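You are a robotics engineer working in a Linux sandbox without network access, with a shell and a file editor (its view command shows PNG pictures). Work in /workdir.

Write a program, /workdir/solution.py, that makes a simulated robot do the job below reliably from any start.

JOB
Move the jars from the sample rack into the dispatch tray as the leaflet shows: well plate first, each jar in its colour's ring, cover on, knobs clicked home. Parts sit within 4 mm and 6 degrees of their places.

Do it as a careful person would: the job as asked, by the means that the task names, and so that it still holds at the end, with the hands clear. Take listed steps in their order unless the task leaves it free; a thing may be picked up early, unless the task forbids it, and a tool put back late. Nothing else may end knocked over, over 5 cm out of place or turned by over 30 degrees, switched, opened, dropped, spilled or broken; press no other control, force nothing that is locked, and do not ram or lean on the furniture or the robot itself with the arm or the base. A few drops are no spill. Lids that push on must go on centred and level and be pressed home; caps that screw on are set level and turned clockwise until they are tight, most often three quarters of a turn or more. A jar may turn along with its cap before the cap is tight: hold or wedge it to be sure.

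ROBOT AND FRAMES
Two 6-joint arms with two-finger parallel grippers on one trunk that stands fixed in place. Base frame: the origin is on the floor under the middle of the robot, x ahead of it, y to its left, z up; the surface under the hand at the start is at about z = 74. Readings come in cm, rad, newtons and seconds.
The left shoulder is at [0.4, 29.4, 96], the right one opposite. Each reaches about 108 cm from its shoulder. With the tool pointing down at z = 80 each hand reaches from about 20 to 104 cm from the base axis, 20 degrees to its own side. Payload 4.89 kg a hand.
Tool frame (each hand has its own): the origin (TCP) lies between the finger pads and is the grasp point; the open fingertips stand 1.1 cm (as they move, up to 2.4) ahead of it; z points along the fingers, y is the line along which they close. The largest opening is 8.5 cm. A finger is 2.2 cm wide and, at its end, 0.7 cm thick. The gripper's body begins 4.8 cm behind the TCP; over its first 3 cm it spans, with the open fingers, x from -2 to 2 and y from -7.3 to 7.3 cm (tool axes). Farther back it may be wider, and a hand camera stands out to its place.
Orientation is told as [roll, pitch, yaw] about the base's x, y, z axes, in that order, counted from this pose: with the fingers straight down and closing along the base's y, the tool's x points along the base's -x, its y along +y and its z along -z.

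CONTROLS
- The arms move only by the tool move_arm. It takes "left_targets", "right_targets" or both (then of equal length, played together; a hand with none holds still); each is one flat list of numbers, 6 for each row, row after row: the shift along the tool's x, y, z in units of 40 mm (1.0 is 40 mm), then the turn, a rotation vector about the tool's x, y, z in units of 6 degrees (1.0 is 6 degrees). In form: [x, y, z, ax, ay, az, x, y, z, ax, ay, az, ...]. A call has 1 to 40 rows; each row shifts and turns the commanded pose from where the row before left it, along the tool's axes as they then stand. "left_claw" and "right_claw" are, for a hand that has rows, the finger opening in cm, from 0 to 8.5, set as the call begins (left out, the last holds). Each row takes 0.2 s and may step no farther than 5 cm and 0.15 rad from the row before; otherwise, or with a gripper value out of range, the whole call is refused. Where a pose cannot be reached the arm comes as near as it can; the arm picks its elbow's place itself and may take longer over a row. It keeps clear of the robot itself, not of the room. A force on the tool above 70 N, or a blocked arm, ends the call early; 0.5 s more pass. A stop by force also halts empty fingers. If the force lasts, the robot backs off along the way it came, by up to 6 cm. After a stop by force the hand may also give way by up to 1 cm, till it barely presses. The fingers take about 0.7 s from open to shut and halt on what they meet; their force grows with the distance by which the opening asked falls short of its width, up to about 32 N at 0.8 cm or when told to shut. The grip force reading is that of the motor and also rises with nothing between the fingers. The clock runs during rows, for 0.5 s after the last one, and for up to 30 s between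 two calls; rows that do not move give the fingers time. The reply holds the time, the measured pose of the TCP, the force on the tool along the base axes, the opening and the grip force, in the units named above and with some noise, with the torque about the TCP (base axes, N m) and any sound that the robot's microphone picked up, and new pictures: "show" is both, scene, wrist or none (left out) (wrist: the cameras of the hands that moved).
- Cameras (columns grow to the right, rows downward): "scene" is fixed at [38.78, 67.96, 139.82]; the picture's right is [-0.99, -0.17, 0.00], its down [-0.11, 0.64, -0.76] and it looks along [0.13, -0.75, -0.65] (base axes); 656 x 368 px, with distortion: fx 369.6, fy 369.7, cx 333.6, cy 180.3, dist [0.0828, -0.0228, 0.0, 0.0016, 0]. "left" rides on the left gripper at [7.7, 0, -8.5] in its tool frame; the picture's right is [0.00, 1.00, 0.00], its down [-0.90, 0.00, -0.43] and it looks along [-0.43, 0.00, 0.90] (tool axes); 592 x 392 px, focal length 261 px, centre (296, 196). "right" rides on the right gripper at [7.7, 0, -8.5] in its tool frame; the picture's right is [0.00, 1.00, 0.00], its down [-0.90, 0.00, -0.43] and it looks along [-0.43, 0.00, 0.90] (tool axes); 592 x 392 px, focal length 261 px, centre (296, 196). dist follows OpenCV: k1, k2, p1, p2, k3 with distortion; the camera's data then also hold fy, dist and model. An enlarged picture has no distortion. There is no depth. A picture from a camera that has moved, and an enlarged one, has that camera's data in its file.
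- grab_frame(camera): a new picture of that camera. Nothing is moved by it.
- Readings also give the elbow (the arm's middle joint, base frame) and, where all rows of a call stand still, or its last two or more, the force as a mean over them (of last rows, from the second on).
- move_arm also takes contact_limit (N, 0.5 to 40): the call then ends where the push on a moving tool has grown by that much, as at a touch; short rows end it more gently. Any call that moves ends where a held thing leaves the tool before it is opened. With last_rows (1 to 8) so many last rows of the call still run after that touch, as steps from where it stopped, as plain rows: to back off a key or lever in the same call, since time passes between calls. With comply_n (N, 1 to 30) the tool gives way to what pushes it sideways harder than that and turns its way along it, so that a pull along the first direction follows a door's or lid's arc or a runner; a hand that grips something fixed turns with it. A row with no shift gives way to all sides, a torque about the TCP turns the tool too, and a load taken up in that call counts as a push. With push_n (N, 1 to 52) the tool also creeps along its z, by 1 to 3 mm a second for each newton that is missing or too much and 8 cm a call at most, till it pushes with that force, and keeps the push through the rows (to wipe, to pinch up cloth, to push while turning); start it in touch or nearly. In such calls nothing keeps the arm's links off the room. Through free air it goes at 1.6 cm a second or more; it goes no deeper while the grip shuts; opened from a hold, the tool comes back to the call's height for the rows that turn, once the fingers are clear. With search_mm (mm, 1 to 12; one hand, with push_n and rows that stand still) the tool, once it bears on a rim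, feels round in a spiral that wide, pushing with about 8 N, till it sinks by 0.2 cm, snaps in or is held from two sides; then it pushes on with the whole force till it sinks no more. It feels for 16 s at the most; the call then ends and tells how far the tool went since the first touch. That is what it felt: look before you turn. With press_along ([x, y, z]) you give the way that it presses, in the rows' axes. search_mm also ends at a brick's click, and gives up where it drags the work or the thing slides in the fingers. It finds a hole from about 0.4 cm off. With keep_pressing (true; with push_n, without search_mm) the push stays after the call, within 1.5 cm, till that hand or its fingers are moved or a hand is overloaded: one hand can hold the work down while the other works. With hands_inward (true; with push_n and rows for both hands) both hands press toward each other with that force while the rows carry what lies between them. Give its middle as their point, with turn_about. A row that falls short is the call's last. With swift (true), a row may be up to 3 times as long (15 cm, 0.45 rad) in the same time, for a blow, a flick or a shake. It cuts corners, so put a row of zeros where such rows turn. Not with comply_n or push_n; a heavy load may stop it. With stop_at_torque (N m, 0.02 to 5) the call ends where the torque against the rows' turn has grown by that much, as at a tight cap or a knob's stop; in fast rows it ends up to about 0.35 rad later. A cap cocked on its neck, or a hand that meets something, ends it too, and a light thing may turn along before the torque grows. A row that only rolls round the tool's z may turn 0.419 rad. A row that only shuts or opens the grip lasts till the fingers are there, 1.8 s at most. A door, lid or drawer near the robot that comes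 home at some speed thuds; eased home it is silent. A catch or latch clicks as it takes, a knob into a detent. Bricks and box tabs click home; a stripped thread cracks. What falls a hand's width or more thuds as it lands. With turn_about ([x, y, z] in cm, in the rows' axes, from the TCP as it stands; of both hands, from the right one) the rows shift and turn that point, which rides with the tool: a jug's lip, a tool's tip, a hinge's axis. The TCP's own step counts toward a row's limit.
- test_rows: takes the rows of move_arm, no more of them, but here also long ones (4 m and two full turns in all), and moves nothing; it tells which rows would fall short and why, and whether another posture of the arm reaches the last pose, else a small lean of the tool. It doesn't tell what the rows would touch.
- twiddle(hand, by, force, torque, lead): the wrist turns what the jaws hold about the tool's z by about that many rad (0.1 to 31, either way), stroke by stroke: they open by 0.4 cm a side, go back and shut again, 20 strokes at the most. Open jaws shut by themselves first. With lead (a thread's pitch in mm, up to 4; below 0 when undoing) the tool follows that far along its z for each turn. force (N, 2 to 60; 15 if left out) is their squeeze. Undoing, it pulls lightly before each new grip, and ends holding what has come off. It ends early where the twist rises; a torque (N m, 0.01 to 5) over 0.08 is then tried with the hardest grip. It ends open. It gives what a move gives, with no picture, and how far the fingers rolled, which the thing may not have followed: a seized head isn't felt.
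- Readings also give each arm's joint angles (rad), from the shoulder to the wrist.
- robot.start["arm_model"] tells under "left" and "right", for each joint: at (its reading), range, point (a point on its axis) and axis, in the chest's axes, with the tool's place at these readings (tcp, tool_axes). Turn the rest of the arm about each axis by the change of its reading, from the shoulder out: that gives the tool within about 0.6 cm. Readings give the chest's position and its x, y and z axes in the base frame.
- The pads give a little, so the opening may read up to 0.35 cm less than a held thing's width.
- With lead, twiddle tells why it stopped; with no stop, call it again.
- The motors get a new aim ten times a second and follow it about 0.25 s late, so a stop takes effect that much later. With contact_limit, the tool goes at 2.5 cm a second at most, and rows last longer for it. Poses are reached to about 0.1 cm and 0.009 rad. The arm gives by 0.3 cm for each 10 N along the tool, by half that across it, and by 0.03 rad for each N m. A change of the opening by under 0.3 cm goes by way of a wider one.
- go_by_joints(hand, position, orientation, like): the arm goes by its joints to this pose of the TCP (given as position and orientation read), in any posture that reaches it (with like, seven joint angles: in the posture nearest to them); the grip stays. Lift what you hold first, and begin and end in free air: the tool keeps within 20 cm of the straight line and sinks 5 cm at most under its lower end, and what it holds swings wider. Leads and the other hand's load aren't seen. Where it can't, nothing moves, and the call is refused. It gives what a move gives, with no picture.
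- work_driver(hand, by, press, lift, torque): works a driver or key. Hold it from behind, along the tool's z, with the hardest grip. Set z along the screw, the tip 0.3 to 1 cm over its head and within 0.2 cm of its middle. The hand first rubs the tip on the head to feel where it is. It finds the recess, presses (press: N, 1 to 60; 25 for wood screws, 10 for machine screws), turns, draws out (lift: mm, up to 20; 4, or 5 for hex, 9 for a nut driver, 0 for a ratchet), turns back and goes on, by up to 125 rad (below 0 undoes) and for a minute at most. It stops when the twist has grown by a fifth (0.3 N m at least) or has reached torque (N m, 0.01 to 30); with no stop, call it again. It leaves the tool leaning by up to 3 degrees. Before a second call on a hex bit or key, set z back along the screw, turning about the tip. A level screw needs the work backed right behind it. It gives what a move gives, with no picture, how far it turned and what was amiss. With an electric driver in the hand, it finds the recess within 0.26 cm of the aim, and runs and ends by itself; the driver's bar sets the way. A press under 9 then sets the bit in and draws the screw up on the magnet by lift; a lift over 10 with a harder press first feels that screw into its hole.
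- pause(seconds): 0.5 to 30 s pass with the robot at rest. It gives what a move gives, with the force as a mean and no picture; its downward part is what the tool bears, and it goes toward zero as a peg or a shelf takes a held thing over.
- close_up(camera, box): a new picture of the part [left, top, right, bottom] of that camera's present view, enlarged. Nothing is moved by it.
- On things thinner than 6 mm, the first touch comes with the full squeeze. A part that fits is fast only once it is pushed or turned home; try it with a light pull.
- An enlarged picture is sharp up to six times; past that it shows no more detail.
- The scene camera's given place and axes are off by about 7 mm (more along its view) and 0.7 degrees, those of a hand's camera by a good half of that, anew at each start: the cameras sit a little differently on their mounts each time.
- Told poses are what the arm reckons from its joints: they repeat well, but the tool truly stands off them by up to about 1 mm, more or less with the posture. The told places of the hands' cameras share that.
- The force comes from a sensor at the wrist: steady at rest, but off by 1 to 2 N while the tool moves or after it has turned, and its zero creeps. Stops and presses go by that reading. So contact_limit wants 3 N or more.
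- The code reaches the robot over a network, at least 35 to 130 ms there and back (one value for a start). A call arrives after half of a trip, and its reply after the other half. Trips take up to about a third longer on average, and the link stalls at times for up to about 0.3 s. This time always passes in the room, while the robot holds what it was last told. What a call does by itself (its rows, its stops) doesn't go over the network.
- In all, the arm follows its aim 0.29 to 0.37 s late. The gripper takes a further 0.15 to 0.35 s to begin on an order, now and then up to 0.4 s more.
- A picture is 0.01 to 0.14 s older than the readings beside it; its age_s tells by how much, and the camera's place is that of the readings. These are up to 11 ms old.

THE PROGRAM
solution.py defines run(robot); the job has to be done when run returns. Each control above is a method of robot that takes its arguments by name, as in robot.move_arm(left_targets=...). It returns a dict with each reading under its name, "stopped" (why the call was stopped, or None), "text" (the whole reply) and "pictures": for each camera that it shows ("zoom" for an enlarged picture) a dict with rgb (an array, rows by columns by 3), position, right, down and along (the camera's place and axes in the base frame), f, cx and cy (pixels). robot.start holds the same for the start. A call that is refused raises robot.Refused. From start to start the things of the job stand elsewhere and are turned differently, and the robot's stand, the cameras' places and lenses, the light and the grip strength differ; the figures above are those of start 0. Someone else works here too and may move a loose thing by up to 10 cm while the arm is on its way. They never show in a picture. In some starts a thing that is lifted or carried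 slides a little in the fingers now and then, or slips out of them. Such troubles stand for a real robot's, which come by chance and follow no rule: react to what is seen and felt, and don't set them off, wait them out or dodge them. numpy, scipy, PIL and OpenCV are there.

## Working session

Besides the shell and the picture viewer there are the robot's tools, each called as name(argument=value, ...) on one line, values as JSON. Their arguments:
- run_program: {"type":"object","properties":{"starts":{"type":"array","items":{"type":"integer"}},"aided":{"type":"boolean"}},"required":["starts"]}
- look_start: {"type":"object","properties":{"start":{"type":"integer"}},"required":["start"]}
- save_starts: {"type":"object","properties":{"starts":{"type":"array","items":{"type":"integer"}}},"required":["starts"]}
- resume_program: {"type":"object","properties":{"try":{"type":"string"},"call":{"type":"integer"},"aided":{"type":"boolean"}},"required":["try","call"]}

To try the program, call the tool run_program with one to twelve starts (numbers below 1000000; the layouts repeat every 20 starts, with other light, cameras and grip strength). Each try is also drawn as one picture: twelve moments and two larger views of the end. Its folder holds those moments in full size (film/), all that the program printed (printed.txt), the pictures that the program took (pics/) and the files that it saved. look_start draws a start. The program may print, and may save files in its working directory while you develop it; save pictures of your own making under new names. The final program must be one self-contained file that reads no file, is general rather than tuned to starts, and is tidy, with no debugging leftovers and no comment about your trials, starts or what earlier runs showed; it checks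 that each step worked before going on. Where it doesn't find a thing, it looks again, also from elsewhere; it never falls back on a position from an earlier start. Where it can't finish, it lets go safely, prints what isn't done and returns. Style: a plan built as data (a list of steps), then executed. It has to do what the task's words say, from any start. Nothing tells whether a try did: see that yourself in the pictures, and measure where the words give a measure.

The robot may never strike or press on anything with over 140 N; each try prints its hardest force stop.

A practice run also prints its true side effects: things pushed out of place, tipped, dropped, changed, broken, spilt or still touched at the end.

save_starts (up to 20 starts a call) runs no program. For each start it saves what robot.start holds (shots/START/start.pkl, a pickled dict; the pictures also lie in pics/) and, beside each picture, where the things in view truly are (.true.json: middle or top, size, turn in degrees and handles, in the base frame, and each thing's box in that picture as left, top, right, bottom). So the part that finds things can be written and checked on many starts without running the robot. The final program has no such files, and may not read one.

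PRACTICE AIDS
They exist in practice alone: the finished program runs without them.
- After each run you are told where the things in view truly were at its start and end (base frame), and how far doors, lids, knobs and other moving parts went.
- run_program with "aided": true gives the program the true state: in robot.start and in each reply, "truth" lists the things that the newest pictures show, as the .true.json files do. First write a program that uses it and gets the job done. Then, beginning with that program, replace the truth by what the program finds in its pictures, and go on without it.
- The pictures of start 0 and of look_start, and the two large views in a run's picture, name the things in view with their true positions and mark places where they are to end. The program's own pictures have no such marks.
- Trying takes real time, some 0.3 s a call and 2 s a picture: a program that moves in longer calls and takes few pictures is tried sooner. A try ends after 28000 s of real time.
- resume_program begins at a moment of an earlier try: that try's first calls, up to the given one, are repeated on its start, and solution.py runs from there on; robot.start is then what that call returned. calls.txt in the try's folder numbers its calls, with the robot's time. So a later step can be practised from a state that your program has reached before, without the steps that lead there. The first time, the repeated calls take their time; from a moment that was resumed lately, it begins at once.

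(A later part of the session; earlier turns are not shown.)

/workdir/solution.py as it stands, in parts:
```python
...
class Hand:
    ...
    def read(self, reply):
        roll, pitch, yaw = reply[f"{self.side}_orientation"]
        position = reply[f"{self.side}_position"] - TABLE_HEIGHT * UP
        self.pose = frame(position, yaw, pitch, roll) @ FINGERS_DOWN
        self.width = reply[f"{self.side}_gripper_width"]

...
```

run_program(starts=[148,149,150,151,152,153])

```text
start 148: the program ran to its end; ended at 520 s after 263 calls; force stops 0; side effects: none; picture: runs/043_start148/film.png
truly, at the start (base frame, cm): dispatch tray middle [52.4, 19.5, 77.6], turned -91.0 degrees; well plate middle [57.3, 41.0, 74.7], turned -2.0 degrees; red powder jar middle [35.3, -9.2, 76.6], turned 20.0 degrees; orange powder jar middle [40.1, 6.6, 76.6], turned 76.0 degrees; yellow powder jar middle [67.0, -2.3, 77.0], turned 15.0 degrees; green powder jar middle [48.1, -15.2, 76.6], turned -60.0 degrees; blue powder jar middle [68.4, -7.6, 77.0], turned -77.0 degrees; purple powder jar middle [61.7, -3.6, 77.0], turned -8.0 degrees; pink powder jar middle [78.6, -8.9, 76.6], turned 103.0 degrees; black powder jar middle [51.0, -6.4, 77.0], turned -54.0 degrees; jar cover middle [68.2, 19.7, 75.3], turned -91.0 degrees; press knob middle [30.3, 3.6, 74.9], turned 131.0 degrees; press knob middle [38.4, 20.7, 74.9], turned 95.0 degrees; teal t-shirt middle [56.9, -28.6, 78.6], its own corners (two of the hem, then the upper outer ends) [[66.7, -32.9, 74.2], [63.5, -31.0, 74.1], [66.5, -24.6, 77.1], [66.5, -26.1, 74.4]], the middle of its top edge [51.0, -26.5, 81.9], 12% lying open; sample rack middle [59.7, -7.0, 74.8], turned 14.0 degrees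; leaflet middle [86.3, 21.0, 87.3], turned -85.0 degrees
truly, at the end (base frame, cm): dispatch tray middle [52.4, 19.5, 77.6], turned -90.0 degrees; well plate middle [52.5, 19.6, 75.4], turned -90.0 degrees; red powder jar middle [55.3, 27.4, 77.3], turned 110.0 degrees; orange powder jar middle [55.3, 22.2, 77.3], turned 60.0 degrees; yellow powder jar middle [55.2, 16.9, 77.3], turned 40.0 degrees; green powder jar middle [55.2, 11.7, 77.3], turned 30.0 degrees; blue powder jar middle [49.9, 27.4, 77.3], turned -72.0 degrees; purple powder jar middle [49.9, 22.3, 77.3], turned 22.0 degrees; pink powder jar middle [49.8, 17.1, 77.3], turned 123.0 degrees; black powder jar middle [49.7, 11.7, 77.3], turned -34.0 degrees; jar cover middle [52.5, 19.6, 81.2], turned -90.0 degrees; press knob middle [52.5, 31.4, 81.2], turned 165.0 degrees; press knob middle [52.3, 7.7, 81.2], turned 90.0 degrees; teal t-shirt middle [56.9, -28.6, 78.6], its own corners (two of the hem, then the upper outer ends) [[66.7, -32.9, 74.2], [63.5, -31.0, 74.1], [66.5, -24.6, 77.1], [66.5, -26.1, 74.4]], the middle of its top edge [51.0, -26.5, 81.9], 12% lying open
The tray is packed.

start 149: the program ran to its end; ended at 512 s after 265 calls; force stops 0; side effects: none; picture: runs/043_start149/film.png
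truly, at the start (base frame, cm): dispatch tray middle [41.3, 13.5, 77.6], turned -179.0 degrees; well plate middle [45.1, 37.6, 74.7], turned 17.0 degrees; red powder jar middle [93.8, -7.6, 76.6], turned 3.0 degrees; orange powder jar middle [49.4, -10.6, 76.6], turned -90.0 degrees; yellow powder jar middle [74.8, -2.2, 77.0], turned 1.0 degrees; green powder jar middle [52.2, -2.3, 76.6], turned 11.0 degrees; blue powder jar middle [79.5, -16.1, 76.6], turned -143.0 degrees; purple powder jar middle [62.1, 13.7, 76.6], turned 88.0 degrees; pink powder jar middle [35.3, -13.1, 76.6], turned 161.0 degrees; black powder jar middle [42.4, -1.4, 76.6], turned 6.0 degrees; jar cover middle [72.2, 18.7, 75.3], turned -85.0 degrees; press knob middle [36.5, 0.1, 74.9], turned -97.0 degrees; press knob middle [56.4, 24.7, 74.9], turned 35.0 degrees; teal t-shirt middle [61.9, -28.6, 78.6], its own corners (two of the hem, then the upper outer ends) [[71.7, -32.9, 74.2], [68.5, -31.0, 74.1], [71.5, -24.6, 77.1], [71.5, -26.1, 74.4]], the middle of its top edge [56.0, -26.5, 81.9], 12% lying open; leaflet middle [92.0, 20.2, 87.3], turned -89.0 degrees; sample rack middle [66.5, -5.0, 74.8], turned 0.0 degrees
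truly, at the end (base frame, cm): dispatch tray middle [41.2, 13.5, 77.6], turned -179.0 degrees; well plate middle [41.3, 13.5, 75.4], turned -179.0 degrees; red powder jar middle [49.1, 10.9, 77.3], turned -7.0 degrees; orange powder jar middle [44.0, 10.8, 77.3], turned -9.0 degrees; yellow powder jar middle [38.7, 10.7, 77.3], turned 6.0 degrees; green powder jar middle [33.5, 10.7, 77.3], turned 1.0 degrees; blue powder jar middle [49.1, 16.3, 77.3], turned -92.0 degrees; purple powder jar middle [43.8, 16.2, 77.3], turned 94.0 degrees; pink powder jar middle [38.5, 16.2, 77.3], turned -169.0 degrees; black powder jar middle [33.3, 16.1, 77.3], turned -34.0 degrees; jar cover middle [41.2, 13.4, 81.2], turned -179.0 degrees; press knob middle [29.3, 13.3, 81.2], turned -66.0 degrees; press knob middle [53.1, 13.6, 81.2], turned 105.0 degrees
The tray is packed.

start 150: the program ran to its end; ended at 496 s after 260 calls; force stops 0; side effects: none; picture: runs/043_start150/film.png
truly, at the start (base frame, cm): dispatch tray middle [55.0, 17.6, 77.6], turned -86.0 degrees; well plate middle [61.4, 41.7, 74.7], turned 3.0 degrees; red powder jar middle [32.2, 15.6, 76.6], turned -154.0 degrees; orange powder jar middle [68.4, -9.6, 77.0], turned -113.0 degrees; yellow powder jar middle [73.8, -3.9, 77.0], turned 2.0 degrees; green powder jar middle [34.0, 7.1, 76.6], turned 153.0 degrees; blue powder jar middle [73.9, -9.4, 77.0], turned -90.0 degrees; purple powder jar middle [84.4, -12.6, 76.6], turned 19.0 degrees; pink powder jar middle [62.9, -9.7, 77.0], turned -136.0 degrees; black powder jar middle [57.3, -4.3, 77.0], turned -67.0 degrees; jar cover middle [71.0, 14.7, 75.3], turned -91.0 degrees; press knob middle [49.7, -6.7, 74.9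], turned -103.0 degrees; press knob middle [41.4, 20.5, 74.9], turned 47.0 degrees; teal t-shirt middle [61.9, -28.6, 78.6], its own corners (two of the hem, then the upper outer ends) [[71.7, -32.9, 74.2], [68.5, -31.0, 74.1], [71.5, -24.6, 77.1], [71.5, -26.1, 74.4]], the middle of its top edge [56.0, -26.5, 81.9], 12% lying open; sample rack middle [65.6, -6.9, 74.8], turned 1.0 degrees; leaflet middle [89.5, 14.2, 87.3], turned -90.0 degrees
truly, at the end (base frame, cm): dispatch tray middle [55.1, 17.7, 77.6], turned -86.0 degrees; well plate middle [55.2, 17.7, 75.4], turned -86.0 degrees; red powder jar middle [57.2, 25.7, 77.3], turned -99.0 degrees; orange powder jar middle [57.8, 20.5, 77.3], turned -29.0 degrees; yellow powder jar middle [58.1, 15.4, 77.3], turned 12.0 degrees; green powder jar middle [58.4, 10.1, 77.3], turned 137.0 degrees; blue powder jar middle [51.9, 25.3, 77.3], turned -125.0 degrees; purple powder jar middle [52.3, 20.2, 77.3], turned 93.0 degrees; pink powder jar middle [52.7, 15.0, 77.3], turned -122.0 degrees; black powder jar middle [53.1, 9.7, 77.3], turned -53.0 degrees; jar cover middle [55.2, 17.7, 81.2], turned -86.0 degrees; press knob middle [54.2, 29.6, 81.2], turned 6.0 degrees; press knob middle [55.9, 5.9, 81.2], turned 47.0 degrees
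The tray is packed.

start 151: the program ran to its end; ended at 554 s after 267 calls; force stops 0; side effects: none; picture: runs/043_start151/film.png
truly, at the start (base frame, cm): dispatch tray middle [58.6, 9.8, 77.6], turned -88.0 degrees; well plate middle [61.7, 33.1, 74.7], turned 2.0 degrees; red powder jar middle [63.3, -10.0, 77.0], turned -48.0 degrees; orange powder jar middle [49.3, -11.7, 76.6], turned 95.0 degrees; yellow powder jar middle [85.0, -19.8, 76.6], turned 154.0 degrees; green powder jar middle [57.5, -15.2, 77.0], turned -163.0 degrees; blue powder jar middle [42.3, -24.3, 76.6], turned 91.0 degrees; purple powder jar middle [67.2, -24.8, 76.6], turned 114.0 degrees; pink powder jar middle [34.6, 5.0, 76.6], turned -130.0 degrees; black powder jar middle [45.0, -4.8, 76.6], turned -26.0 degrees; jar cover middle [72.5, 8.0, 75.3], turned -90.0 degrees; press knob middle [37.4, -10.8, 74.9], turned -111.0 degrees; press knob middle [44.2, 8.4, 74.9], turned -83.0 degrees; teal t-shirt middle [61.9, -38.6, 78.6], its own corners (two of the hem, then the upper outer ends) [[71.7, -42.9, 74.2], [68.5, -41.0, 74.1], [71.5, -34.6, 77.1], [71.5, -36.1, 74.4]], the middle of its top edge [56.0, -36.5, 81.9], 12% lying open; sample rack middle [65.9, -12.9, 74.8], turned -3.0 degrees; leaflet middle [91.5, 9.4, 87.3], turned -88.0 degrees
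truly, at the end (base frame, cm): dispatch tray middle [58.3, 10.0, 77.6], turned -87.0 degrees; well plate middle [58.4, 9.9, 75.4], turned -87.0 degrees; red powder jar middle [60.6, 17.9, 77.3], turned -90.0 degrees; orange powder jar middle [60.9, 12.7, 77.3], turned 58.0 degrees; yellow powder jar middle [61.2, 7.5, 77.3], turned -172.0 degrees; green powder jar middle [61.5, 2.2, 77.3], turned -110.0 degrees; blue powder jar middle [55.1, 17.6, 77.3], turned 46.0 degrees; purple powder jar middle [55.6, 12.4, 77.3], turned 168.0 degrees; pink powder jar middle [55.8, 7.1, 77.3], turned -171.0 degrees; black powder jar middle [56.2, 1.8, 77.3], turned 17.0 degrees; jar cover middle [58.4, 10.0, 81.2], turned -87.0 degrees; press knob middle [59.0, -1.9, 81.2], turned -99.0 degrees; press knob middle [57.6, 21.9, 81.2], turned -6.0 degrees; teal t-shirt middle [61.9, -38.6, 78.6], its own corners (two of the hem, then the upper outer ends) [[71.7, -42.9, 74.2], [68.5, -41.0, 74.1], [71.5, -34.6, 77.1], [71.5, -36.1, 74.4]], the middle of its top edge [56.0, -36.5, 81.9], 12% lying open
The tray is packed.

start 152: the program ran to its end; ended at 496 s after 263 calls; force stops 0; side effects: none; picture: runs/043_start152/film.png
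truly, at the start (base frame, cm): dispatch tray middle [68.6, 23.9, 77.6], turned -91.0 degrees; well plate middle [73.3, 46.3, 74.7], turned 2.0 degrees; red powder jar middle [53.8, 27.4, 76.6], turned 58.0 degrees; orange powder jar middle [46.7, -0.1, 76.6], turned -25.0 degrees; yellow powder jar middle [85.0, 4.4, 77.0], turned 4.0 degrees; green powder jar middle [53.3, -1.9, 76.6], turned 77.0 degrees; blue powder jar middle [85.3, -1.1, 77.0], turned -88.0 degrees; purple powder jar middle [50.2, 17.0, 76.6], turned 92.0 degrees; pink powder jar middle [61.6, -0.8, 76.6], turned 119.0 degrees; black powder jar middle [94.7, -8.6, 76.6], turned 169.0 degrees; jar cover middle [82.5, 22.3, 75.3], turned -90.0 degrees; press knob middle [71.2, -9.1, 74.9], turned -161.0 degrees; press knob middle [56.0, 10.9, 74.9], turned -7.0 degrees; teal t-shirt middle [71.9, -23.6, 78.6], its own corners (two of the hem, then the upper outer ends) [[81.7, -27.9, 74.2], [78.5, -26.0, 74.1], [81.5, -19.6, 77.1], [81.5, -21.1, 74.4]], the middle of its top edge [66.0, -21.5, 81.9], 12% lying open; sample rack middle [76.9, 1.1, 74.8], turned 3.0 degrees
truly, at the end (base frame, cm): dispatch tray middle [68.6, 23.9, 77.6], turned -91.0 degrees; well plate middle [68.6, 23.9, 75.4], turned -91.0 degrees; red powder jar middle [71.5, 31.7, 77.3], turned 61.0 degrees; orange powder jar middle [71.5, 26.5, 77.3], turned -76.0 degrees; yellow powder jar middle [71.3, 21.3, 77.3], turned 8.0 degrees; green powder jar middle [71.2, 16.0, 77.3], turned 86.0 degrees; blue powder jar middle [66.0, 31.7, 77.3], turned 6.0 degrees; purple powder jar middle [66.0, 26.6, 77.3], turned 51.0 degrees; pink powder jar middle [65.8, 21.4, 77.3], turned -177.0 degrees; black powder jar middle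 [65.8, 16.0, 77.3], turned -118.0 degrees; jar cover middle [68.7, 23.9, 81.2], turned -91.0 degrees; press knob middle [68.8, 35.8, 81.2], turned -128.0 degrees; press knob middle [68.3, 12.0, 81.2], turned -29.0 degrees
The tray is packed.

start 153: the program ran to its end; ended at 504 s after 263 calls; force stops 0; side effects: none; picture: runs/043_start153/film.png
truly, at the start (base frame, cm): dispatch tray middle [62.2, 23.8, 77.6], turned -96.0 degrees; well plate middle [69.5, 45.6, 74.7], turned -1.0 degrees; red powder jar middle [56.5, 4.6, 76.6], turned -84.0 degrees; orange powder jar middle [54.7, -3.7, 76.6], turned -160.0 degrees; yellow powder jar middle [94.3, -7.0, 76.6], turned -80.0 degrees; green powder jar middle [37.7, 3.6, 76.6], turned -89.0 degrees; blue powder jar middle [73.9, -8.3, 76.6], turned -27.0 degrees; purple powder jar middle [74.3, 2.8, 77.0], turned -22.0 degrees; pink powder jar middle [63.3, -8.1, 76.6], turned -21.0 degrees; black powder jar middle [48.1, 13.1, 76.6], turned 17.0 degrees; jar cover middle [77.5, 23.0, 75.3], turned -90.0 degrees; press knob middle [44.9, -13.5, 74.9], turned 116.0 degrees; press knob middle [50.8, 29.0, 74.9], turned -171.0 degrees; teal t-shirt middle [66.9, -23.6, 78.6], its own corners (two of the hem, then the upper outer ends) [[76.7, -27.9, 74.2], [73.5, -26.0, 74.1], [76.5, -19.6, 77.1], [76.5, -21.1, 74.4]], the middle of its top edge [61.0, -21.5, 81.9], 12% lying open; sample rack middle [71.5, 0.0, 74.8], turned 0.0 degrees
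truly, at the end (base frame, cm): dispatch tray middle [62.2, 23.8, 77.6], turned -96.0 degrees; well plate middle [62.3, 23.8, 75.4], turned -96.0 degrees; red powder jar middle [65.8, 31.3, 77.3], turned -60.0 degrees; orange powder jar middle [65.3, 26.1, 77.3], turned -167.0 degrees; yellow powder jar middle [64.8, 20.8, 77.3], turned -47.0 degrees; green powder jar middle [64.1, 15.8, 77.3], turned -106.0 degrees; blue powder jar middle [60.5, 31.9, 77.3], turned 81.0 degrees; purple powder jar middle [59.9, 26.7, 77.3], turned -53.0 degrees; pink powder jar middle [59.3, 21.5, 77.3], turned 18.0 degrees; black powder jar middle [58.7, 16.4, 77.3], turned 16.0 degrees; jar cover middle [62.3, 23.8, 81.2], turned -96.0 degrees; press knob middle [60.9, 12.0, 81.2], turned 169.0 degrees; press knob middle [63.5, 35.7, 81.2], turned -137.0 degrees
The tray is packed.
```

```bash
cd /workdir; cmp solution.py /tmp/final_v5.py && echo same; wc solution.py; python -c "import ast;ast.parse(open('solution.py').read())"; grep -n -i -E "open\(|pickle|truth|imwrite|np\.save|np\.load|debug" solution.py | head
```

```text
same
 1836 10060 86639 solution.py
```

run_program(starts=[154,155,156,157,158,159,160])

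```text
start 154: the program ran to its end; ended at 533 s after 264 calls; force stops 0; side effects: none; picture: runs/044_start154/film.png
truly, at the start (base frame, cm): dispatch tray middle [54.0, 15.3, 77.6], turned -89.0 degrees; well plate middle [57.2, 38.6, 74.7], turned 4.0 degrees; red powder jar middle [36.3, 16.7, 76.6], turned -20.0 degrees; orange powder jar middle [76.8, -12.7, 76.6], turned 35.0 degrees; yellow powder jar middle [69.5, -6.9, 77.0], turned -2.0 degrees; green powder jar middle [52.7, -11.4, 77.0], turned -163.0 degrees; blue powder jar middle [70.5, -21.4, 76.6], turned -112.0 degrees; purple powder jar middle [64.0, -6.6, 77.0], turned -25.0 degrees; pink powder jar middle [34.1, -4.2, 76.6], turned 103.0 degrees; black powder jar middle [36.1, -17.5, 76.6], turned -50.0 degrees; jar cover middle [69.3, 16.6, 75.3], turned -91.0 degrees; press knob middle [37.4, -23.9, 74.9], turned -12.0 degrees; press knob middle [45.3, -8.2, 74.9], turned 154.0 degrees; teal t-shirt middle [56.9, -33.6, 78.6], its own corners (two of the hem, then the upper outer ends) [[66.7, -37.9, 74.2], [63.5, -36.0, 74.1], [66.6, -29.6, 77.1], [66.5, -31.0, 74.4]], the middle of its top edge [51.0, -31.4, 81.9], 12% lying open; leaflet middle [87.9, 17.2, 87.3], turned -89.0 degrees; sample rack middle [61.1, -9.2, 74.8], turned -3.0 degrees
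truly, at the end (base frame, cm): dispatch tray middle [54.0, 15.3, 77.6], turned -89.0 degrees; well plate middle [54.0, 15.3, 75.4], turned -89.0 degrees; red powder jar middle [56.5, 23.1, 77.3], turned -98.0 degrees; orange powder jar middle [56.7, 17.9, 77.3], turned 136.0 degrees; yellow powder jar middle [56.9, 12.7, 77.3], turned 78.0 degrees; green powder jar middle [56.9, 7.5, 77.3], turned -113.0 degrees; blue powder jar middle [51.2, 23.0, 77.3], turned -161.0 degrees; purple powder jar middle [51.3, 17.9, 77.3], turned 6.0 degrees; pink powder jar middle [51.4, 12.6, 77.3], turned 134.0 degrees; black powder jar middle [51.4, 7.3, 77.3], turned -19.0 degrees; jar cover middle [54.1, 15.4, 81.2], turned -89.0 degrees; press knob middle [54.2, 3.4, 81.2], turned 9.0 degrees; press knob middle [53.8, 27.2, 81.2], turned -115.0 degrees; teal t-shirt middle [56.9, -33.6, 78.6], its own corners (two of the hem, then the upper outer ends) [[66.7, -37.9, 74.2], [63.5, -36.0, 74.1], [66.6, -29.6, 77.1], [66.5, -31.0, 74.4]], the middle of its top edge [51.0, -31.4, 81.9], 12% lying open
truly, parts that move: door lever turns from 0 (shut) to 40 (open) degrees: -0 at the start, -0 to -0 on the way, -0 at the end
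The tray is packed.

start 155: the program ran to its end; ended at 577 s after 305 calls; force stops 0; side effects: none; picture: runs/044_start155/film.png
truly, at the start (base frame, cm): dispatch tray middle [63.7, 8.2, 77.6], turned -89.0 degrees; well plate middle [59.6, 32.4, 74.7], turned -5.0 degrees; red powder jar middle [53.6, -9.2, 76.6], turned 84.0 degrees; orange powder jar middle [73.0, -17.1, 77.0], turned -117.0 degrees; yellow powder jar middle [95.6, -17.8, 76.6], turned 112.0 degrees; green powder jar middle [41.6, -5.3, 76.6], turned 139.0 degrees; blue powder jar middle [78.5, -17.4, 77.0], turned -94.0 degrees; purple powder jar middle [50.1, -2.8, 76.6], turned 79.0 degrees; pink powder jar middle [67.5, -16.8, 77.0], turned -140.0 degrees; black powder jar middle [52.6, -24.6, 76.6], turned -17.0 degrees; jar cover middle [77.5, 8.0, 75.3], turned -90.0 degrees; press knob middle [54.1, 16.5, 74.9], turned -114.0 degrees; press knob middle [50.4, 11.5, 74.9], turned -76.0 degrees; teal t-shirt middle [66.9, -38.6, 78.6], its own corners (two of the hem, then the upper outer ends) [[76.7, -42.9, 74.2], [73.5, -41.0, 74.1], [76.5, -34.6, 77.1], [76.5, -36.1, 74.4]], the middle of its top edge [61.0, -36.5, 81.9], 12% lying open; leaflet middle [95.5, 13.1, 87.3], turned -95.0 degrees; sample rack middle [70.4, -14.2, 74.8], turned -3.0 degrees
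truly, at the end (base frame, cm): dispatch tray middle [63.7, 8.2, 77.6], turned -89.0 degrees; well plate middle [63.8, 8.2, 75.4], turned -89.0 degrees; red powder jar middle [66.4, 16.0, 77.3], turned 55.0 degrees; orange powder jar middle [66.5, 10.8, 77.3], turned -27.0 degrees; yellow powder jar middle [66.6, 5.6, 77.3], turned 178.0 degrees; green powder jar middle [66.7, 0.4, 77.3], turned 130.0 degrees; blue powder jar middle [61.1, 16.0, 77.3], turned -123.0 degrees; purple powder jar middle [61.1, 10.8, 77.3], turned 116.0 degrees; pink powder jar middle [61.1, 5.7, 77.3], turned -124.0 degrees; black powder jar middle [61.2, 0.4, 77.3], turned -61.0 degrees; jar cover middle [63.8, 8.2, 81.2], turned -89.0 degrees; press knob middle [63.9, -3.7, 81.2], turned -153.0 degrees; press knob middle [63.6, 20.1, 81.2], turned -40.0 degrees
While trying to set the well plate into the tray: the well plate has left the fingers.
While trying to set the well plate into the tray: the left arm was stopped: stopped in row 1 (left hand): the held thing left the tool; the commanded pose is now the measured one.
While trying to set the well plate into the tray: the well plate has left the fingers.
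While trying to put the cover on: the cover has left the fingers.
While trying to put the cover on: the left arm was stopped: stopped in row 1 (left hand): the held thing left the tool; the commanded pose is now the measured one.
The tray is packed.

start 156: the program ran to its end; ended at 695 s after 331 calls; force stops 0; side effects: none; picture: runs/044_start156/film.png
truly, at the start (base frame, cm): dispatch tray middle [52.0, 2.5, 77.6], turned -94.0 degrees; well plate middle [46.3, 25.7, 74.7], turned 6.0 degrees; red powder jar middle [40.5, -7.8, 76.6], turned 96.0 degrees; orange powder jar middle [83.0, -27.9, 76.6], turned 87.0 degrees; yellow powder jar middle [69.8, -17.2, 77.0], turned 1.0 degrees; green powder jar middle [49.1, -29.4, 76.6], turned -83.0 degrees; blue powder jar middle [69.8, -22.7, 77.0], turned -91.0 degrees; purple powder jar middle [41.0, -26.4, 76.6], turned 37.0 degrees; pink powder jar middle [58.8, -22.7, 77.0], turned -137.0 degrees; black powder jar middle [86.1, -19.0, 76.6], turned -166.0 degrees; jar cover middle [68.6, 4.1, 75.3], turned 95.0 degrees; press knob middle [31.9, -11.9, 74.9], turned -82.0 degrees; press knob middle [33.7, -17.3, 74.9], turned -119.0 degrees; teal t-shirt middle [56.9, -43.6, 78.6], its own corners (two of the hem, then the upper outer ends) [[66.7, -47.9, 74.2], [63.5, -46.0, 74.1], [66.6, -39.6, 77.1], [66.5, -41.0, 74.4]], the middle of its top edge [51.0, -41.4, 81.9], 12% lying open; leaflet middle [86.9, 6.9, 87.3], turned -88.0 degrees; sample rack middle [61.5, -20.0, 74.8], turned 0.0 degrees
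truly, at the end (base frame, cm): dispatch tray middle [52.0, 2.5, 77.6], turned -94.0 degrees; well plate middle [52.0, 2.4, 75.4], turned -94.0 degrees; red powder jar middle [55.2, 10.2, 77.3], turned 43.0 degrees; orange powder jar middle [54.9, 4.8, 77.3], turned 69.0 degrees; yellow powder jar middle [54.6, -0.3, 77.3], turned 3.0 degrees; green powder jar middle [54.3, -5.6, 77.3], turned 68.0 degrees; blue powder jar middle [49.8, 10.3, 77.3], turned -75.0 degrees; purple powder jar middle [49.4, 5.2, 77.3], turned 48.0 degrees; pink powder jar middle [49.1, 0.0, 77.3], turned -49.0 degrees; black powder jar middle [48.9, -5.3, 77.3], turned -115.0 degrees; jar cover middle [52.1, 2.5, 81.2], turned 86.0 degrees; press knob middle [52.8, 14.4, 81.2], turned -86.0 degrees; press knob middle [51.3, -9.4, 81.2], turned -103.0 degrees; teal t-shirt middle [56.9, -43.6, 78.6], its own corners (two of the hem, then the upper outer ends) [[66.7, -47.9, 74.2], [63.5, -46.0, 74.1], [66.6, -39.6, 77.1], [66.5, -41.0, 74.4]], the middle of its top edge [51.0, -41.4, 81.9], 12% lying open
While trying to set the well plate into the tray: the well plate has left the fingers.
While trying to set the well plate into the tray: the left arm was stopped: stopped in row 1 (left hand): the held thing left the tool; the commanded pose is now the measured one.
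While trying to set the pink jar into its ring: the pink jar has left the fingers.
The tray is packed.

start 157: the program ran to its end; ended at 523 s after 265 calls; force stops 0; side effects: none; picture: runs/044_start157/film.png
truly, at the start (base frame, cm): dispatch tray middle [52.5, 20.1, 77.6], turned -92.0 degrees; well plate middle [53.4, 43.3, 74.7], turned -176.0 degrees; red powder jar middle [39.5, -9.1, 76.6], turned 128.0 degrees; orange powder jar middle [63.3, -5.6, 77.0], turned -111.0 degrees; yellow powder jar middle [80.5, -12.8, 76.6], turned -40.0 degrees; green powder jar middle [34.5, 8.5, 76.6], turned -106.0 degrees; blue powder jar middle [67.6, -14.9, 76.6], turned 173.0 degrees; purple powder jar middle [31.6, -1.0, 76.6], turned 131.0 degrees; pink powder jar middle [57.8, -5.9, 77.0], turned -134.0 degrees; black powder jar middle [52.0, -0.7, 77.0], turned -65.0 degrees; jar cover middle [68.0, 18.9, 75.3], turned -93.0 degrees; press knob middle [40.2, -0.7, 74.9], turned 32.0 degrees; press knob middle [39.4, 25.0, 74.9], turned 59.0 degrees; sample rack middle [60.4, -3.0, 74.8], turned 3.0 degrees; teal t-shirt middle [56.9, -28.6, 78.6], its own corners (two of the hem, then the upper outer ends) [[66.7, -32.9, 74.2], [63.5, -31.0, 74.1], [66.6, -24.6, 77.1], [66.5, -26.0, 74.4]], the middle of its top edge [51.0, -26.4, 81.9], 12% lying open; leaflet middle [85.2, 16.3, 87.3], turned -88.0 degrees
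truly, at the end (base frame, cm): dispatch tray middle [52.5, 20.1, 77.6], turned -92.0 degrees; well plate middle [52.5, 20.0, 75.4], turned -92.0 degrees; red powder jar middle [55.4, 27.8, 77.3], turned -144.0 degrees; orange powder jar middle [55.2, 22.5, 77.3], turned -40.0 degrees; yellow powder jar middle [55.1, 17.3, 77.3], turned -6.0 degrees; green powder jar middle [54.9, 12.1, 77.3], turned -117.0 degrees; blue powder jar middle [50.1, 27.9, 77.3], turned 122.0 degrees; purple powder jar middle [49.9, 22.8, 77.3], turned 174.0 degrees; pink powder jar middle [49.7, 17.6, 77.3], turned -111.0 degrees; black powder jar middle [49.5, 12.4, 77.3], turned -47.0 degrees; jar cover middle [52.6, 20.1, 81.2], turned -92.0 degrees; press knob middle [52.1, 8.2, 81.2], turned 41.0 degrees; press knob middle [52.8, 32.0, 81.2], turned 61.0 degrees; teal t-shirt middle [56.9, -28.6, 78.6], its own corners (two of the hem, then the upper outer ends) [[66.7, -32.9, 74.2], [63.5, -31.0, 74.1], [66.6, -24.6, 77.1], [66.5, -26.0, 74.4]], the middle of its top edge [51.0, -26.4, 81.9], 12% lying open
The tray is packed.

start 158: the program ran to its end; ended at 572 s after 274 calls; force stops 0; side effects: none; picture: runs/044_start158/film.png
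truly, at the start (base frame, cm): dispatch tray middle [57.5, 13.0, 77.6], turned -90.0 degrees; well plate middle [60.3, 35.0, 74.7], turned 0.0 degrees; red powder jar middle [45.5, 15.7, 76.6], turned -158.0 degrees; orange powder jar middle [76.6, -22.0, 76.6], turned -116.0 degrees; yellow powder jar middle [75.2, -6.6, 77.0], turned 0.0 degrees; green powder jar middle [29.6, -4.7, 76.6], turned 98.0 degrees; blue powder jar middle [75.1, -12.1, 77.0], turned -92.0 degrees; purple powder jar middle [41.7, -2.7, 76.6], turned -137.0 degrees; pink powder jar middle [88.3, -16.7, 76.6], turned 29.0 degrees; black powder jar middle [58.7, -6.2, 77.0], turned -69.0 degrees; jar cover middle [70.7, 11.3, 75.3], turned -89.0 degrees; press knob middle [52.7, -19.8, 74.9], turned 98.0 degrees; press knob middle [47.5, -5.6, 74.9], turned 69.0 degrees; teal t-shirt middle [61.9, -33.6, 78.6], its own corners (two of the hem, then the upper outer ends) [[71.7, -37.9, 74.2], [68.5, -36.0, 74.1], [71.5, -29.6, 77.1], [71.5, -31.1, 74.4]], the middle of its top edge [56.0, -31.5, 81.9], 12% lying open; sample rack middle [66.9, -9.2, 74.8], turned -1.0 degrees; leaflet middle [91.5, 16.9, 87.3], turned -89.0 degrees
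truly, at the end (base frame, cm): dispatch tray middle [57.5, 13.0, 77.6], turned -90.0 degrees; well plate middle [57.5, 13.0, 75.4], turned -90.0 degrees; red powder jar middle [60.2, 20.8, 77.3], turned 127.0 degrees; orange powder jar middle [60.2, 15.6, 77.3], turned -127.0 degrees; yellow powder jar middle [60.2, 10.5, 77.3], turned 10.0 degrees; green powder jar middle [60.2, 5.2, 77.3], turned 78.0 degrees; blue powder jar middle [54.9, 20.8, 77.3], turned 43.0 degrees; purple powder jar middle [54.8, 15.7, 77.3], turned -112.0 degrees; pink powder jar middle [54.8, 10.4, 77.3], turned 19.0 degrees; black powder jar middle [54.9, 5.2, 77.3], turned -39.0 degrees; jar cover middle [57.6, 13.1, 81.2], turned -90.0 degrees; press knob middle [57.5, 1.1, 81.2], turned 168.0 degrees; press knob middle [57.5, 24.9, 81.2], turned 140.0 degrees; teal t-shirt middle [61.9, -33.6, 78.6], its own corners (two of the hem, then the upper outer ends) [[71.7, -37.9, 74.2], [68.5, -36.0, 74.1], [71.5, -29.6, 77.1], [71.5, -31.1, 74.4]], the middle of its top edge [56.0, -31.5, 81.9], 12% lying open
The tray is packed.

start 159: the program ran to its end; ended at 498 s after 262 calls; force stops 0; side effects: none; picture: runs/044_start159/film.png
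truly, at the start (base frame, cm): dispatch tray middle [57.9, 20.0, 77.6], turned -92.0 degrees; well plate middle [53.7, 43.6, 74.7], turned -1.0 degrees; red powder jar middle [39.8, 20.4, 76.6], turned -52.0 degrees; orange powder jar middle [71.5, -15.0, 76.6], turned -75.0 degrees; yellow powder jar middle [81.4, -14.3, 76.6], turned 88.0 degrees; green powder jar middle [62.2, -12.6, 76.6], turned 134.0 degrees; blue powder jar middle [82.6, -7.7, 76.6], turned 96.0 degrees; purple powder jar middle [69.3, -2.2, 77.0], turned -22.0 degrees; pink powder jar middle [39.2, 4.9, 76.6], turned -149.0 degrees; black powder jar middle [46.1, -1.0, 76.6], turned -42.0 degrees; jar cover middle [72.7, 16.6, 75.3], turned -94.0 degrees; press knob middle [46.7, 5.2, 74.9], turned 114.0 degrees; press knob middle [48.4, -9.5, 74.9], turned 107.0 degrees; teal t-shirt middle [61.9, -28.6, 78.6], its own corners (two of the hem, then the upper outer ends) [[71.7, -32.9, 74.2], [68.5, -31.0, 74.1], [71.5, -24.6, 77.1], [71.5, -26.1, 74.4]], the middle of its top edge [56.0, -26.5, 81.9], 12% lying open; sample rack middle [66.5, -5.0, 74.8], turned 0.0 degrees; leaflet middle [91.5, 19.2, 87.3], turned -92.0 degrees
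truly, at the end (base frame, cm): dispatch tray middle [57.9, 20.0, 77.6], turned -92.0 degrees; well plate middle [58.0, 20.1, 75.4], turned -92.0 degrees; red powder jar middle [60.9, 27.9, 77.3], turned -144.0 degrees; orange powder jar middle [60.8, 22.7, 77.3], turned -81.0 degrees; yellow powder jar middle [60.6, 17.4, 77.3], turned 92.0 degrees; green powder jar middle [60.5, 12.2, 77.3], turned 127.0 degrees; blue powder jar middle [55.5, 28.0, 77.3], turned -156.0 degrees; purple powder jar middle [55.5, 22.8, 77.3], turned 10.0 degrees; pink powder jar middle [55.2, 17.5, 77.3], turned -125.0 degrees; black powder jar middle [55.0, 12.4, 77.3], turned -19.0 degrees; jar cover middle [58.0, 20.1, 81.2], turned -92.0 degrees; press knob middle [58.3, 31.9, 81.2], turned 153.0 degrees; press knob middle [57.6, 8.1, 81.2], turned 76.0 degrees
The tray is packed.

start 160: the program ran to its end; ended at 531 s after 265 calls; force stops 0; side effects: none; picture: runs/044_start160/film.png
truly, at the start (base frame, cm): dispatch tray middle [43.9, 3.9, 77.6], turned 126.0 degrees; well plate middle [54.2, 27.4, 74.7], turned 1.0 degrees; red powder jar middle [83.5, -29.1, 76.6], turned -131.0 degrees; orange powder jar middle [63.8, -23.4, 77.0], turned -120.0 degrees; yellow powder jar middle [69.8, -18.5, 77.0], turned -5.0 degrees; green powder jar middle [52.8, -22.3, 77.0], turned -166.0 degrees; blue powder jar middle [69.2, -24.0, 77.0], turned -97.0 degrees; purple powder jar middle [64.3, -18.0, 77.0], turned -28.0 degrees; pink powder jar middle [79.9, -18.9, 76.6], turned -42.0 degrees; black powder jar middle [37.7, -31.8, 76.6], turned -91.0 degrees; jar cover middle [66.5, 2.3, 75.3], turned -86.0 degrees; press knob middle [77.1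, -30.8, 74.9], turned 59.0 degrees; press knob middle [29.2, -18.5, 74.9], turned 54.0 degrees; teal t-shirt middle [56.9, -43.6, 78.6], its own corners (two of the hem, then the upper outer ends) [[66.7, -47.9, 74.2], [63.5, -46.0, 74.1], [66.5, -39.6, 77.1], [66.5, -41.1, 74.4]], the middle of its top edge [51.0, -41.5, 81.9], 12% lying open; leaflet middle [85.7, 9.9, 87.3], turned -89.0 degrees; sample rack middle [61.3, -20.4, 74.8], turned -6.0 degrees
truly, at the end (base frame, cm): dispatch tray middle [43.9, 3.9, 77.6], turned 125.0 degrees; well plate middle [43.9, 3.8, 75.4], turned 125.0 degrees; red powder jar middle [46.2, -4.1, 77.3], turned -131.0 degrees; orange powder jar middle [43.2, 0.2, 77.3], turned -35.0 degrees; yellow powder jar middle [40.2, 4.4, 77.3], turned -5.0 degrees; green powder jar middle [37.2, 8.6, 77.3], turned -150.0 degrees; blue powder jar middle [50.6, -1.1, 77.3], turned -127.0 degrees; purple powder jar middle [47.7, 3.3, 77.3], turned -43.0 degrees; pink powder jar middle [44.6, 7.4, 77.3], turned -12.0 degrees; black powder jar middle [41.7, 11.8, 77.3], turned -51.0 degrees; jar cover middle [43.9, 4.0, 81.2], turned -55.0 degrees; press knob middle [37.0, 13.5, 81.2], turned 84.0 degrees; teal t-shirt middle [56.9, -43.6, 78.6], its own corners (two of the hem, then the upper outer ends) [[66.7, -47.9, 74.2], [63.5, -46.0, 74.1], [66.5, -39.6, 77.1], [66.5, -41.1, 74.4]], the middle of its top edge [51.0, -41.5, 81.9], 12% lying open
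The tray is packed.
```

View /workdir/runs/044_start160/film.png

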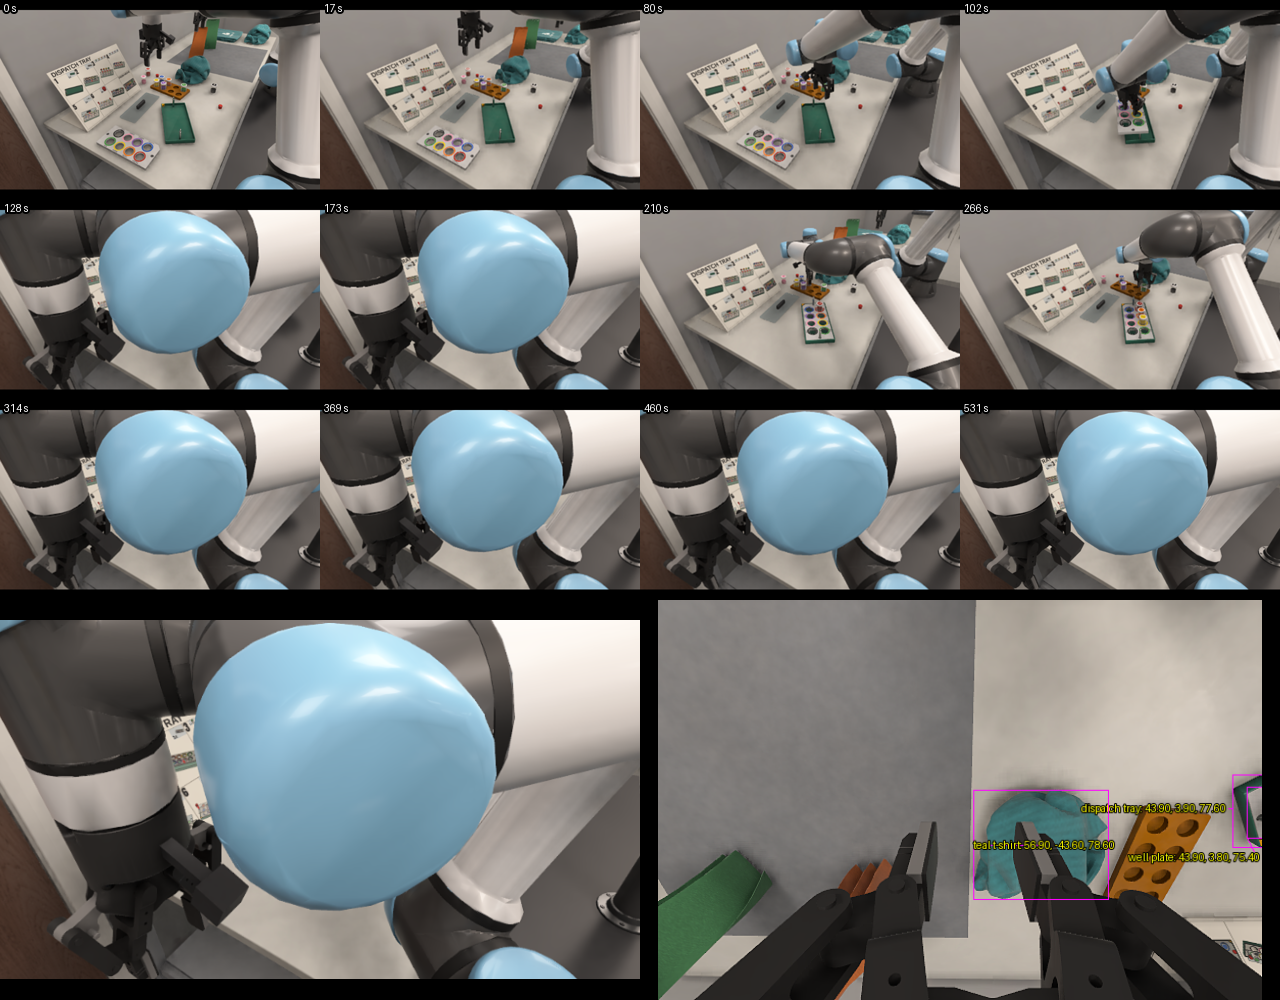

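View /workdir/runs/044_start155/film.png

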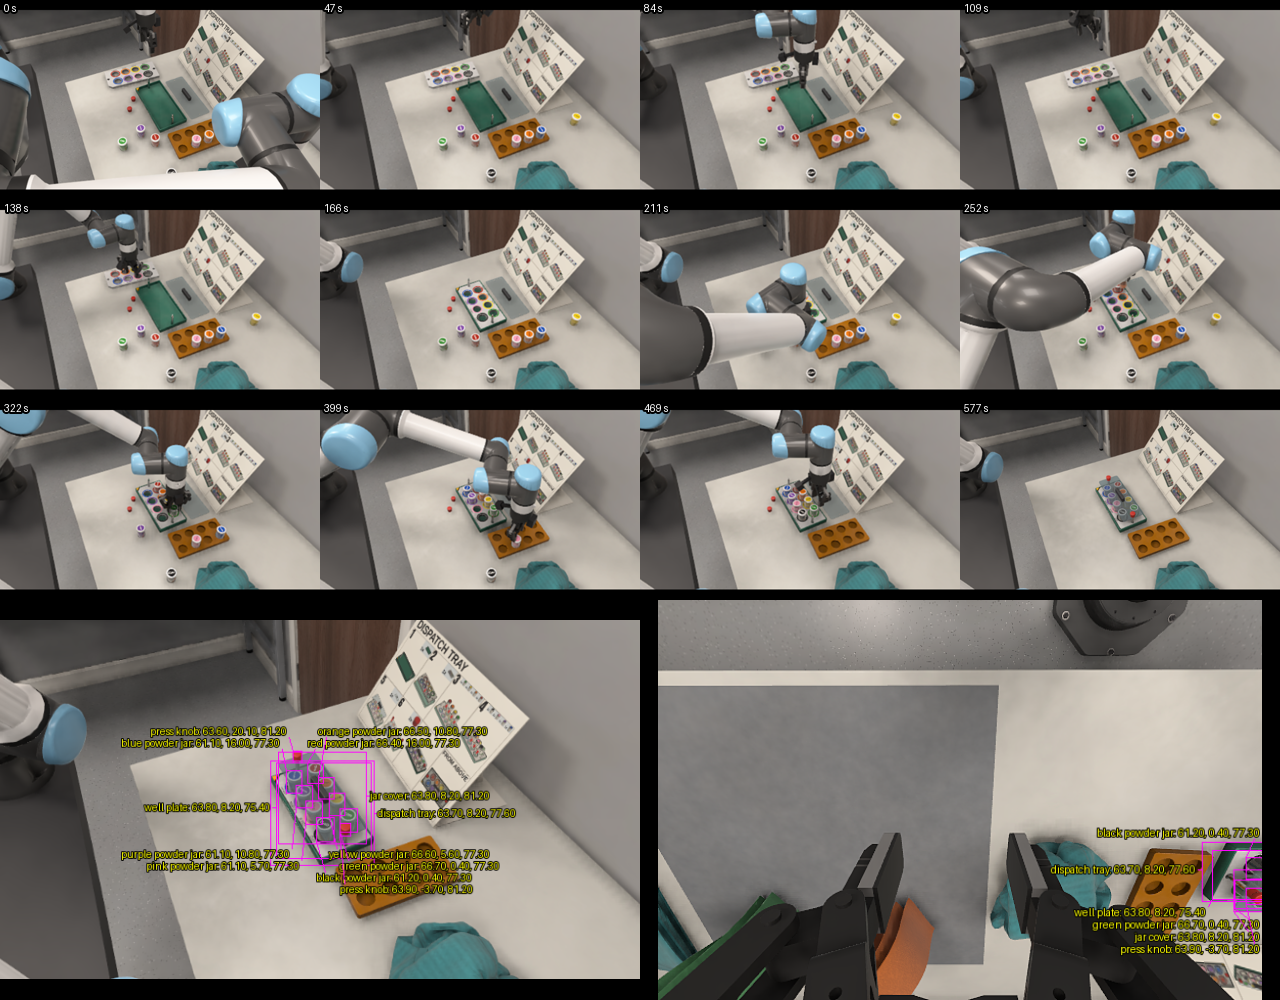

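View /workdir/runs/044_start156/film.png

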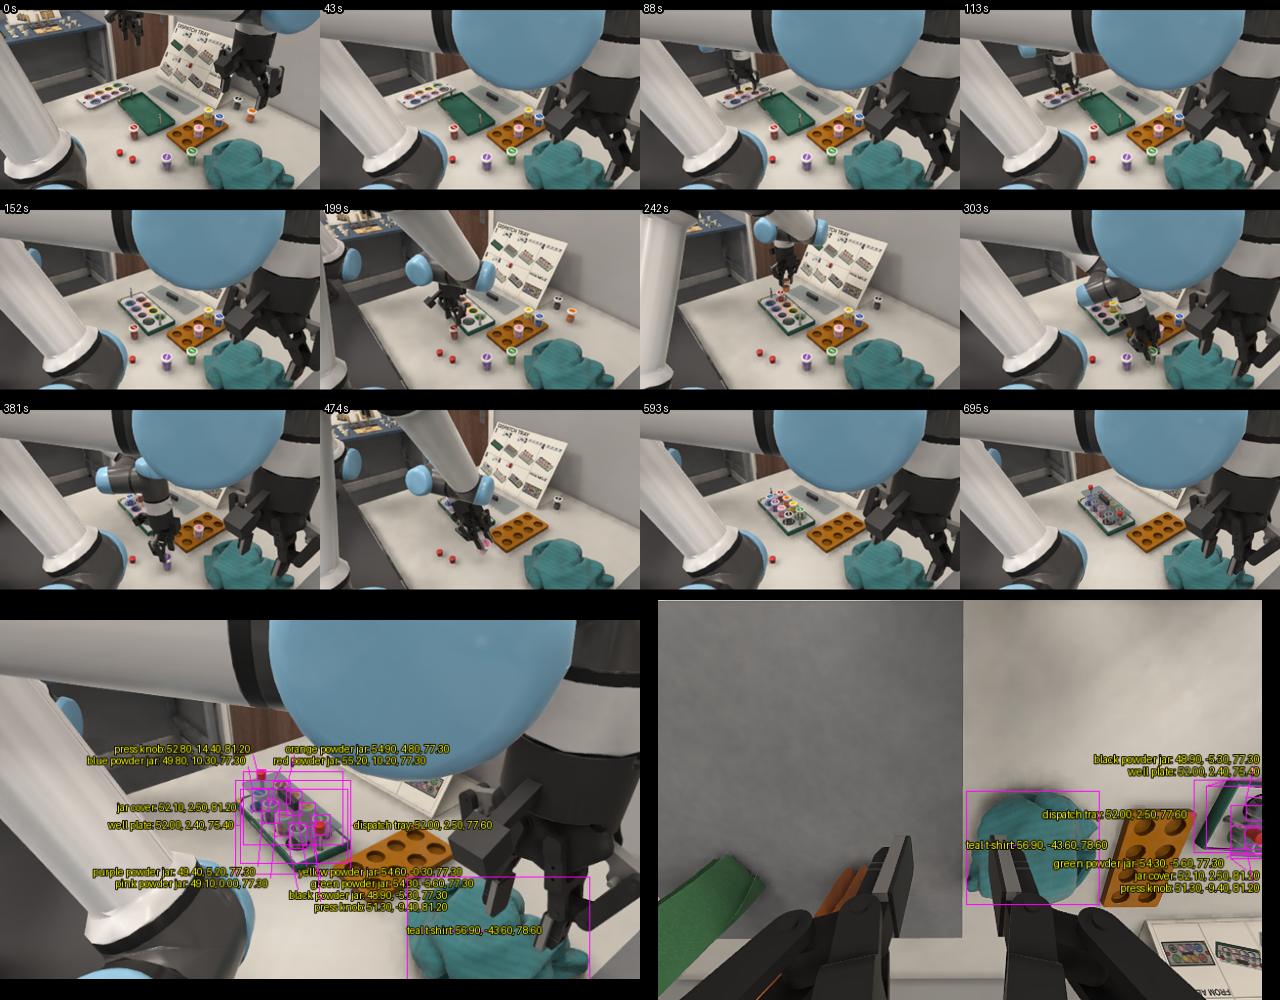

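```bash
cd /workdir/runs; ls 044_start160 044_start160/film; for s in 154 155 156 157 158 159 160; do echo == $s; grep -n -i -E "thud|left the tool|click|crack" 044_start$s/calls.txt | cut -c1-260; done; tail -12 044_start160/calls.txt | cut -c1-260
```

```text
044_start160:
calls.txt
film
film.png
pics
printed.txt
solution.py

044_start160/film:
00_0s.png
01_17s.png
02_80s.png
03_102s.png
04_128s.png
05_173s.png
06_210s.png
07_266s.png
08_314s.png
09_369s.png
10_460s.png
11_531s.png
== 154
== 155
== 156
== 157
== 158
== 159
== 160
254 512.3 s grab_frame
255 512.4 s close_up
256 513.6 s move_arm
257 515.8 s move_arm
258 515.9 s close_up
259 517.2 s move_arm
260 518.0 s move_arm
261 519.5 s move_arm
262 521.5 s move_arm
263 524.1 s move_arm
264 524.2 s grab_frame
265 530.7 s move_arm
```

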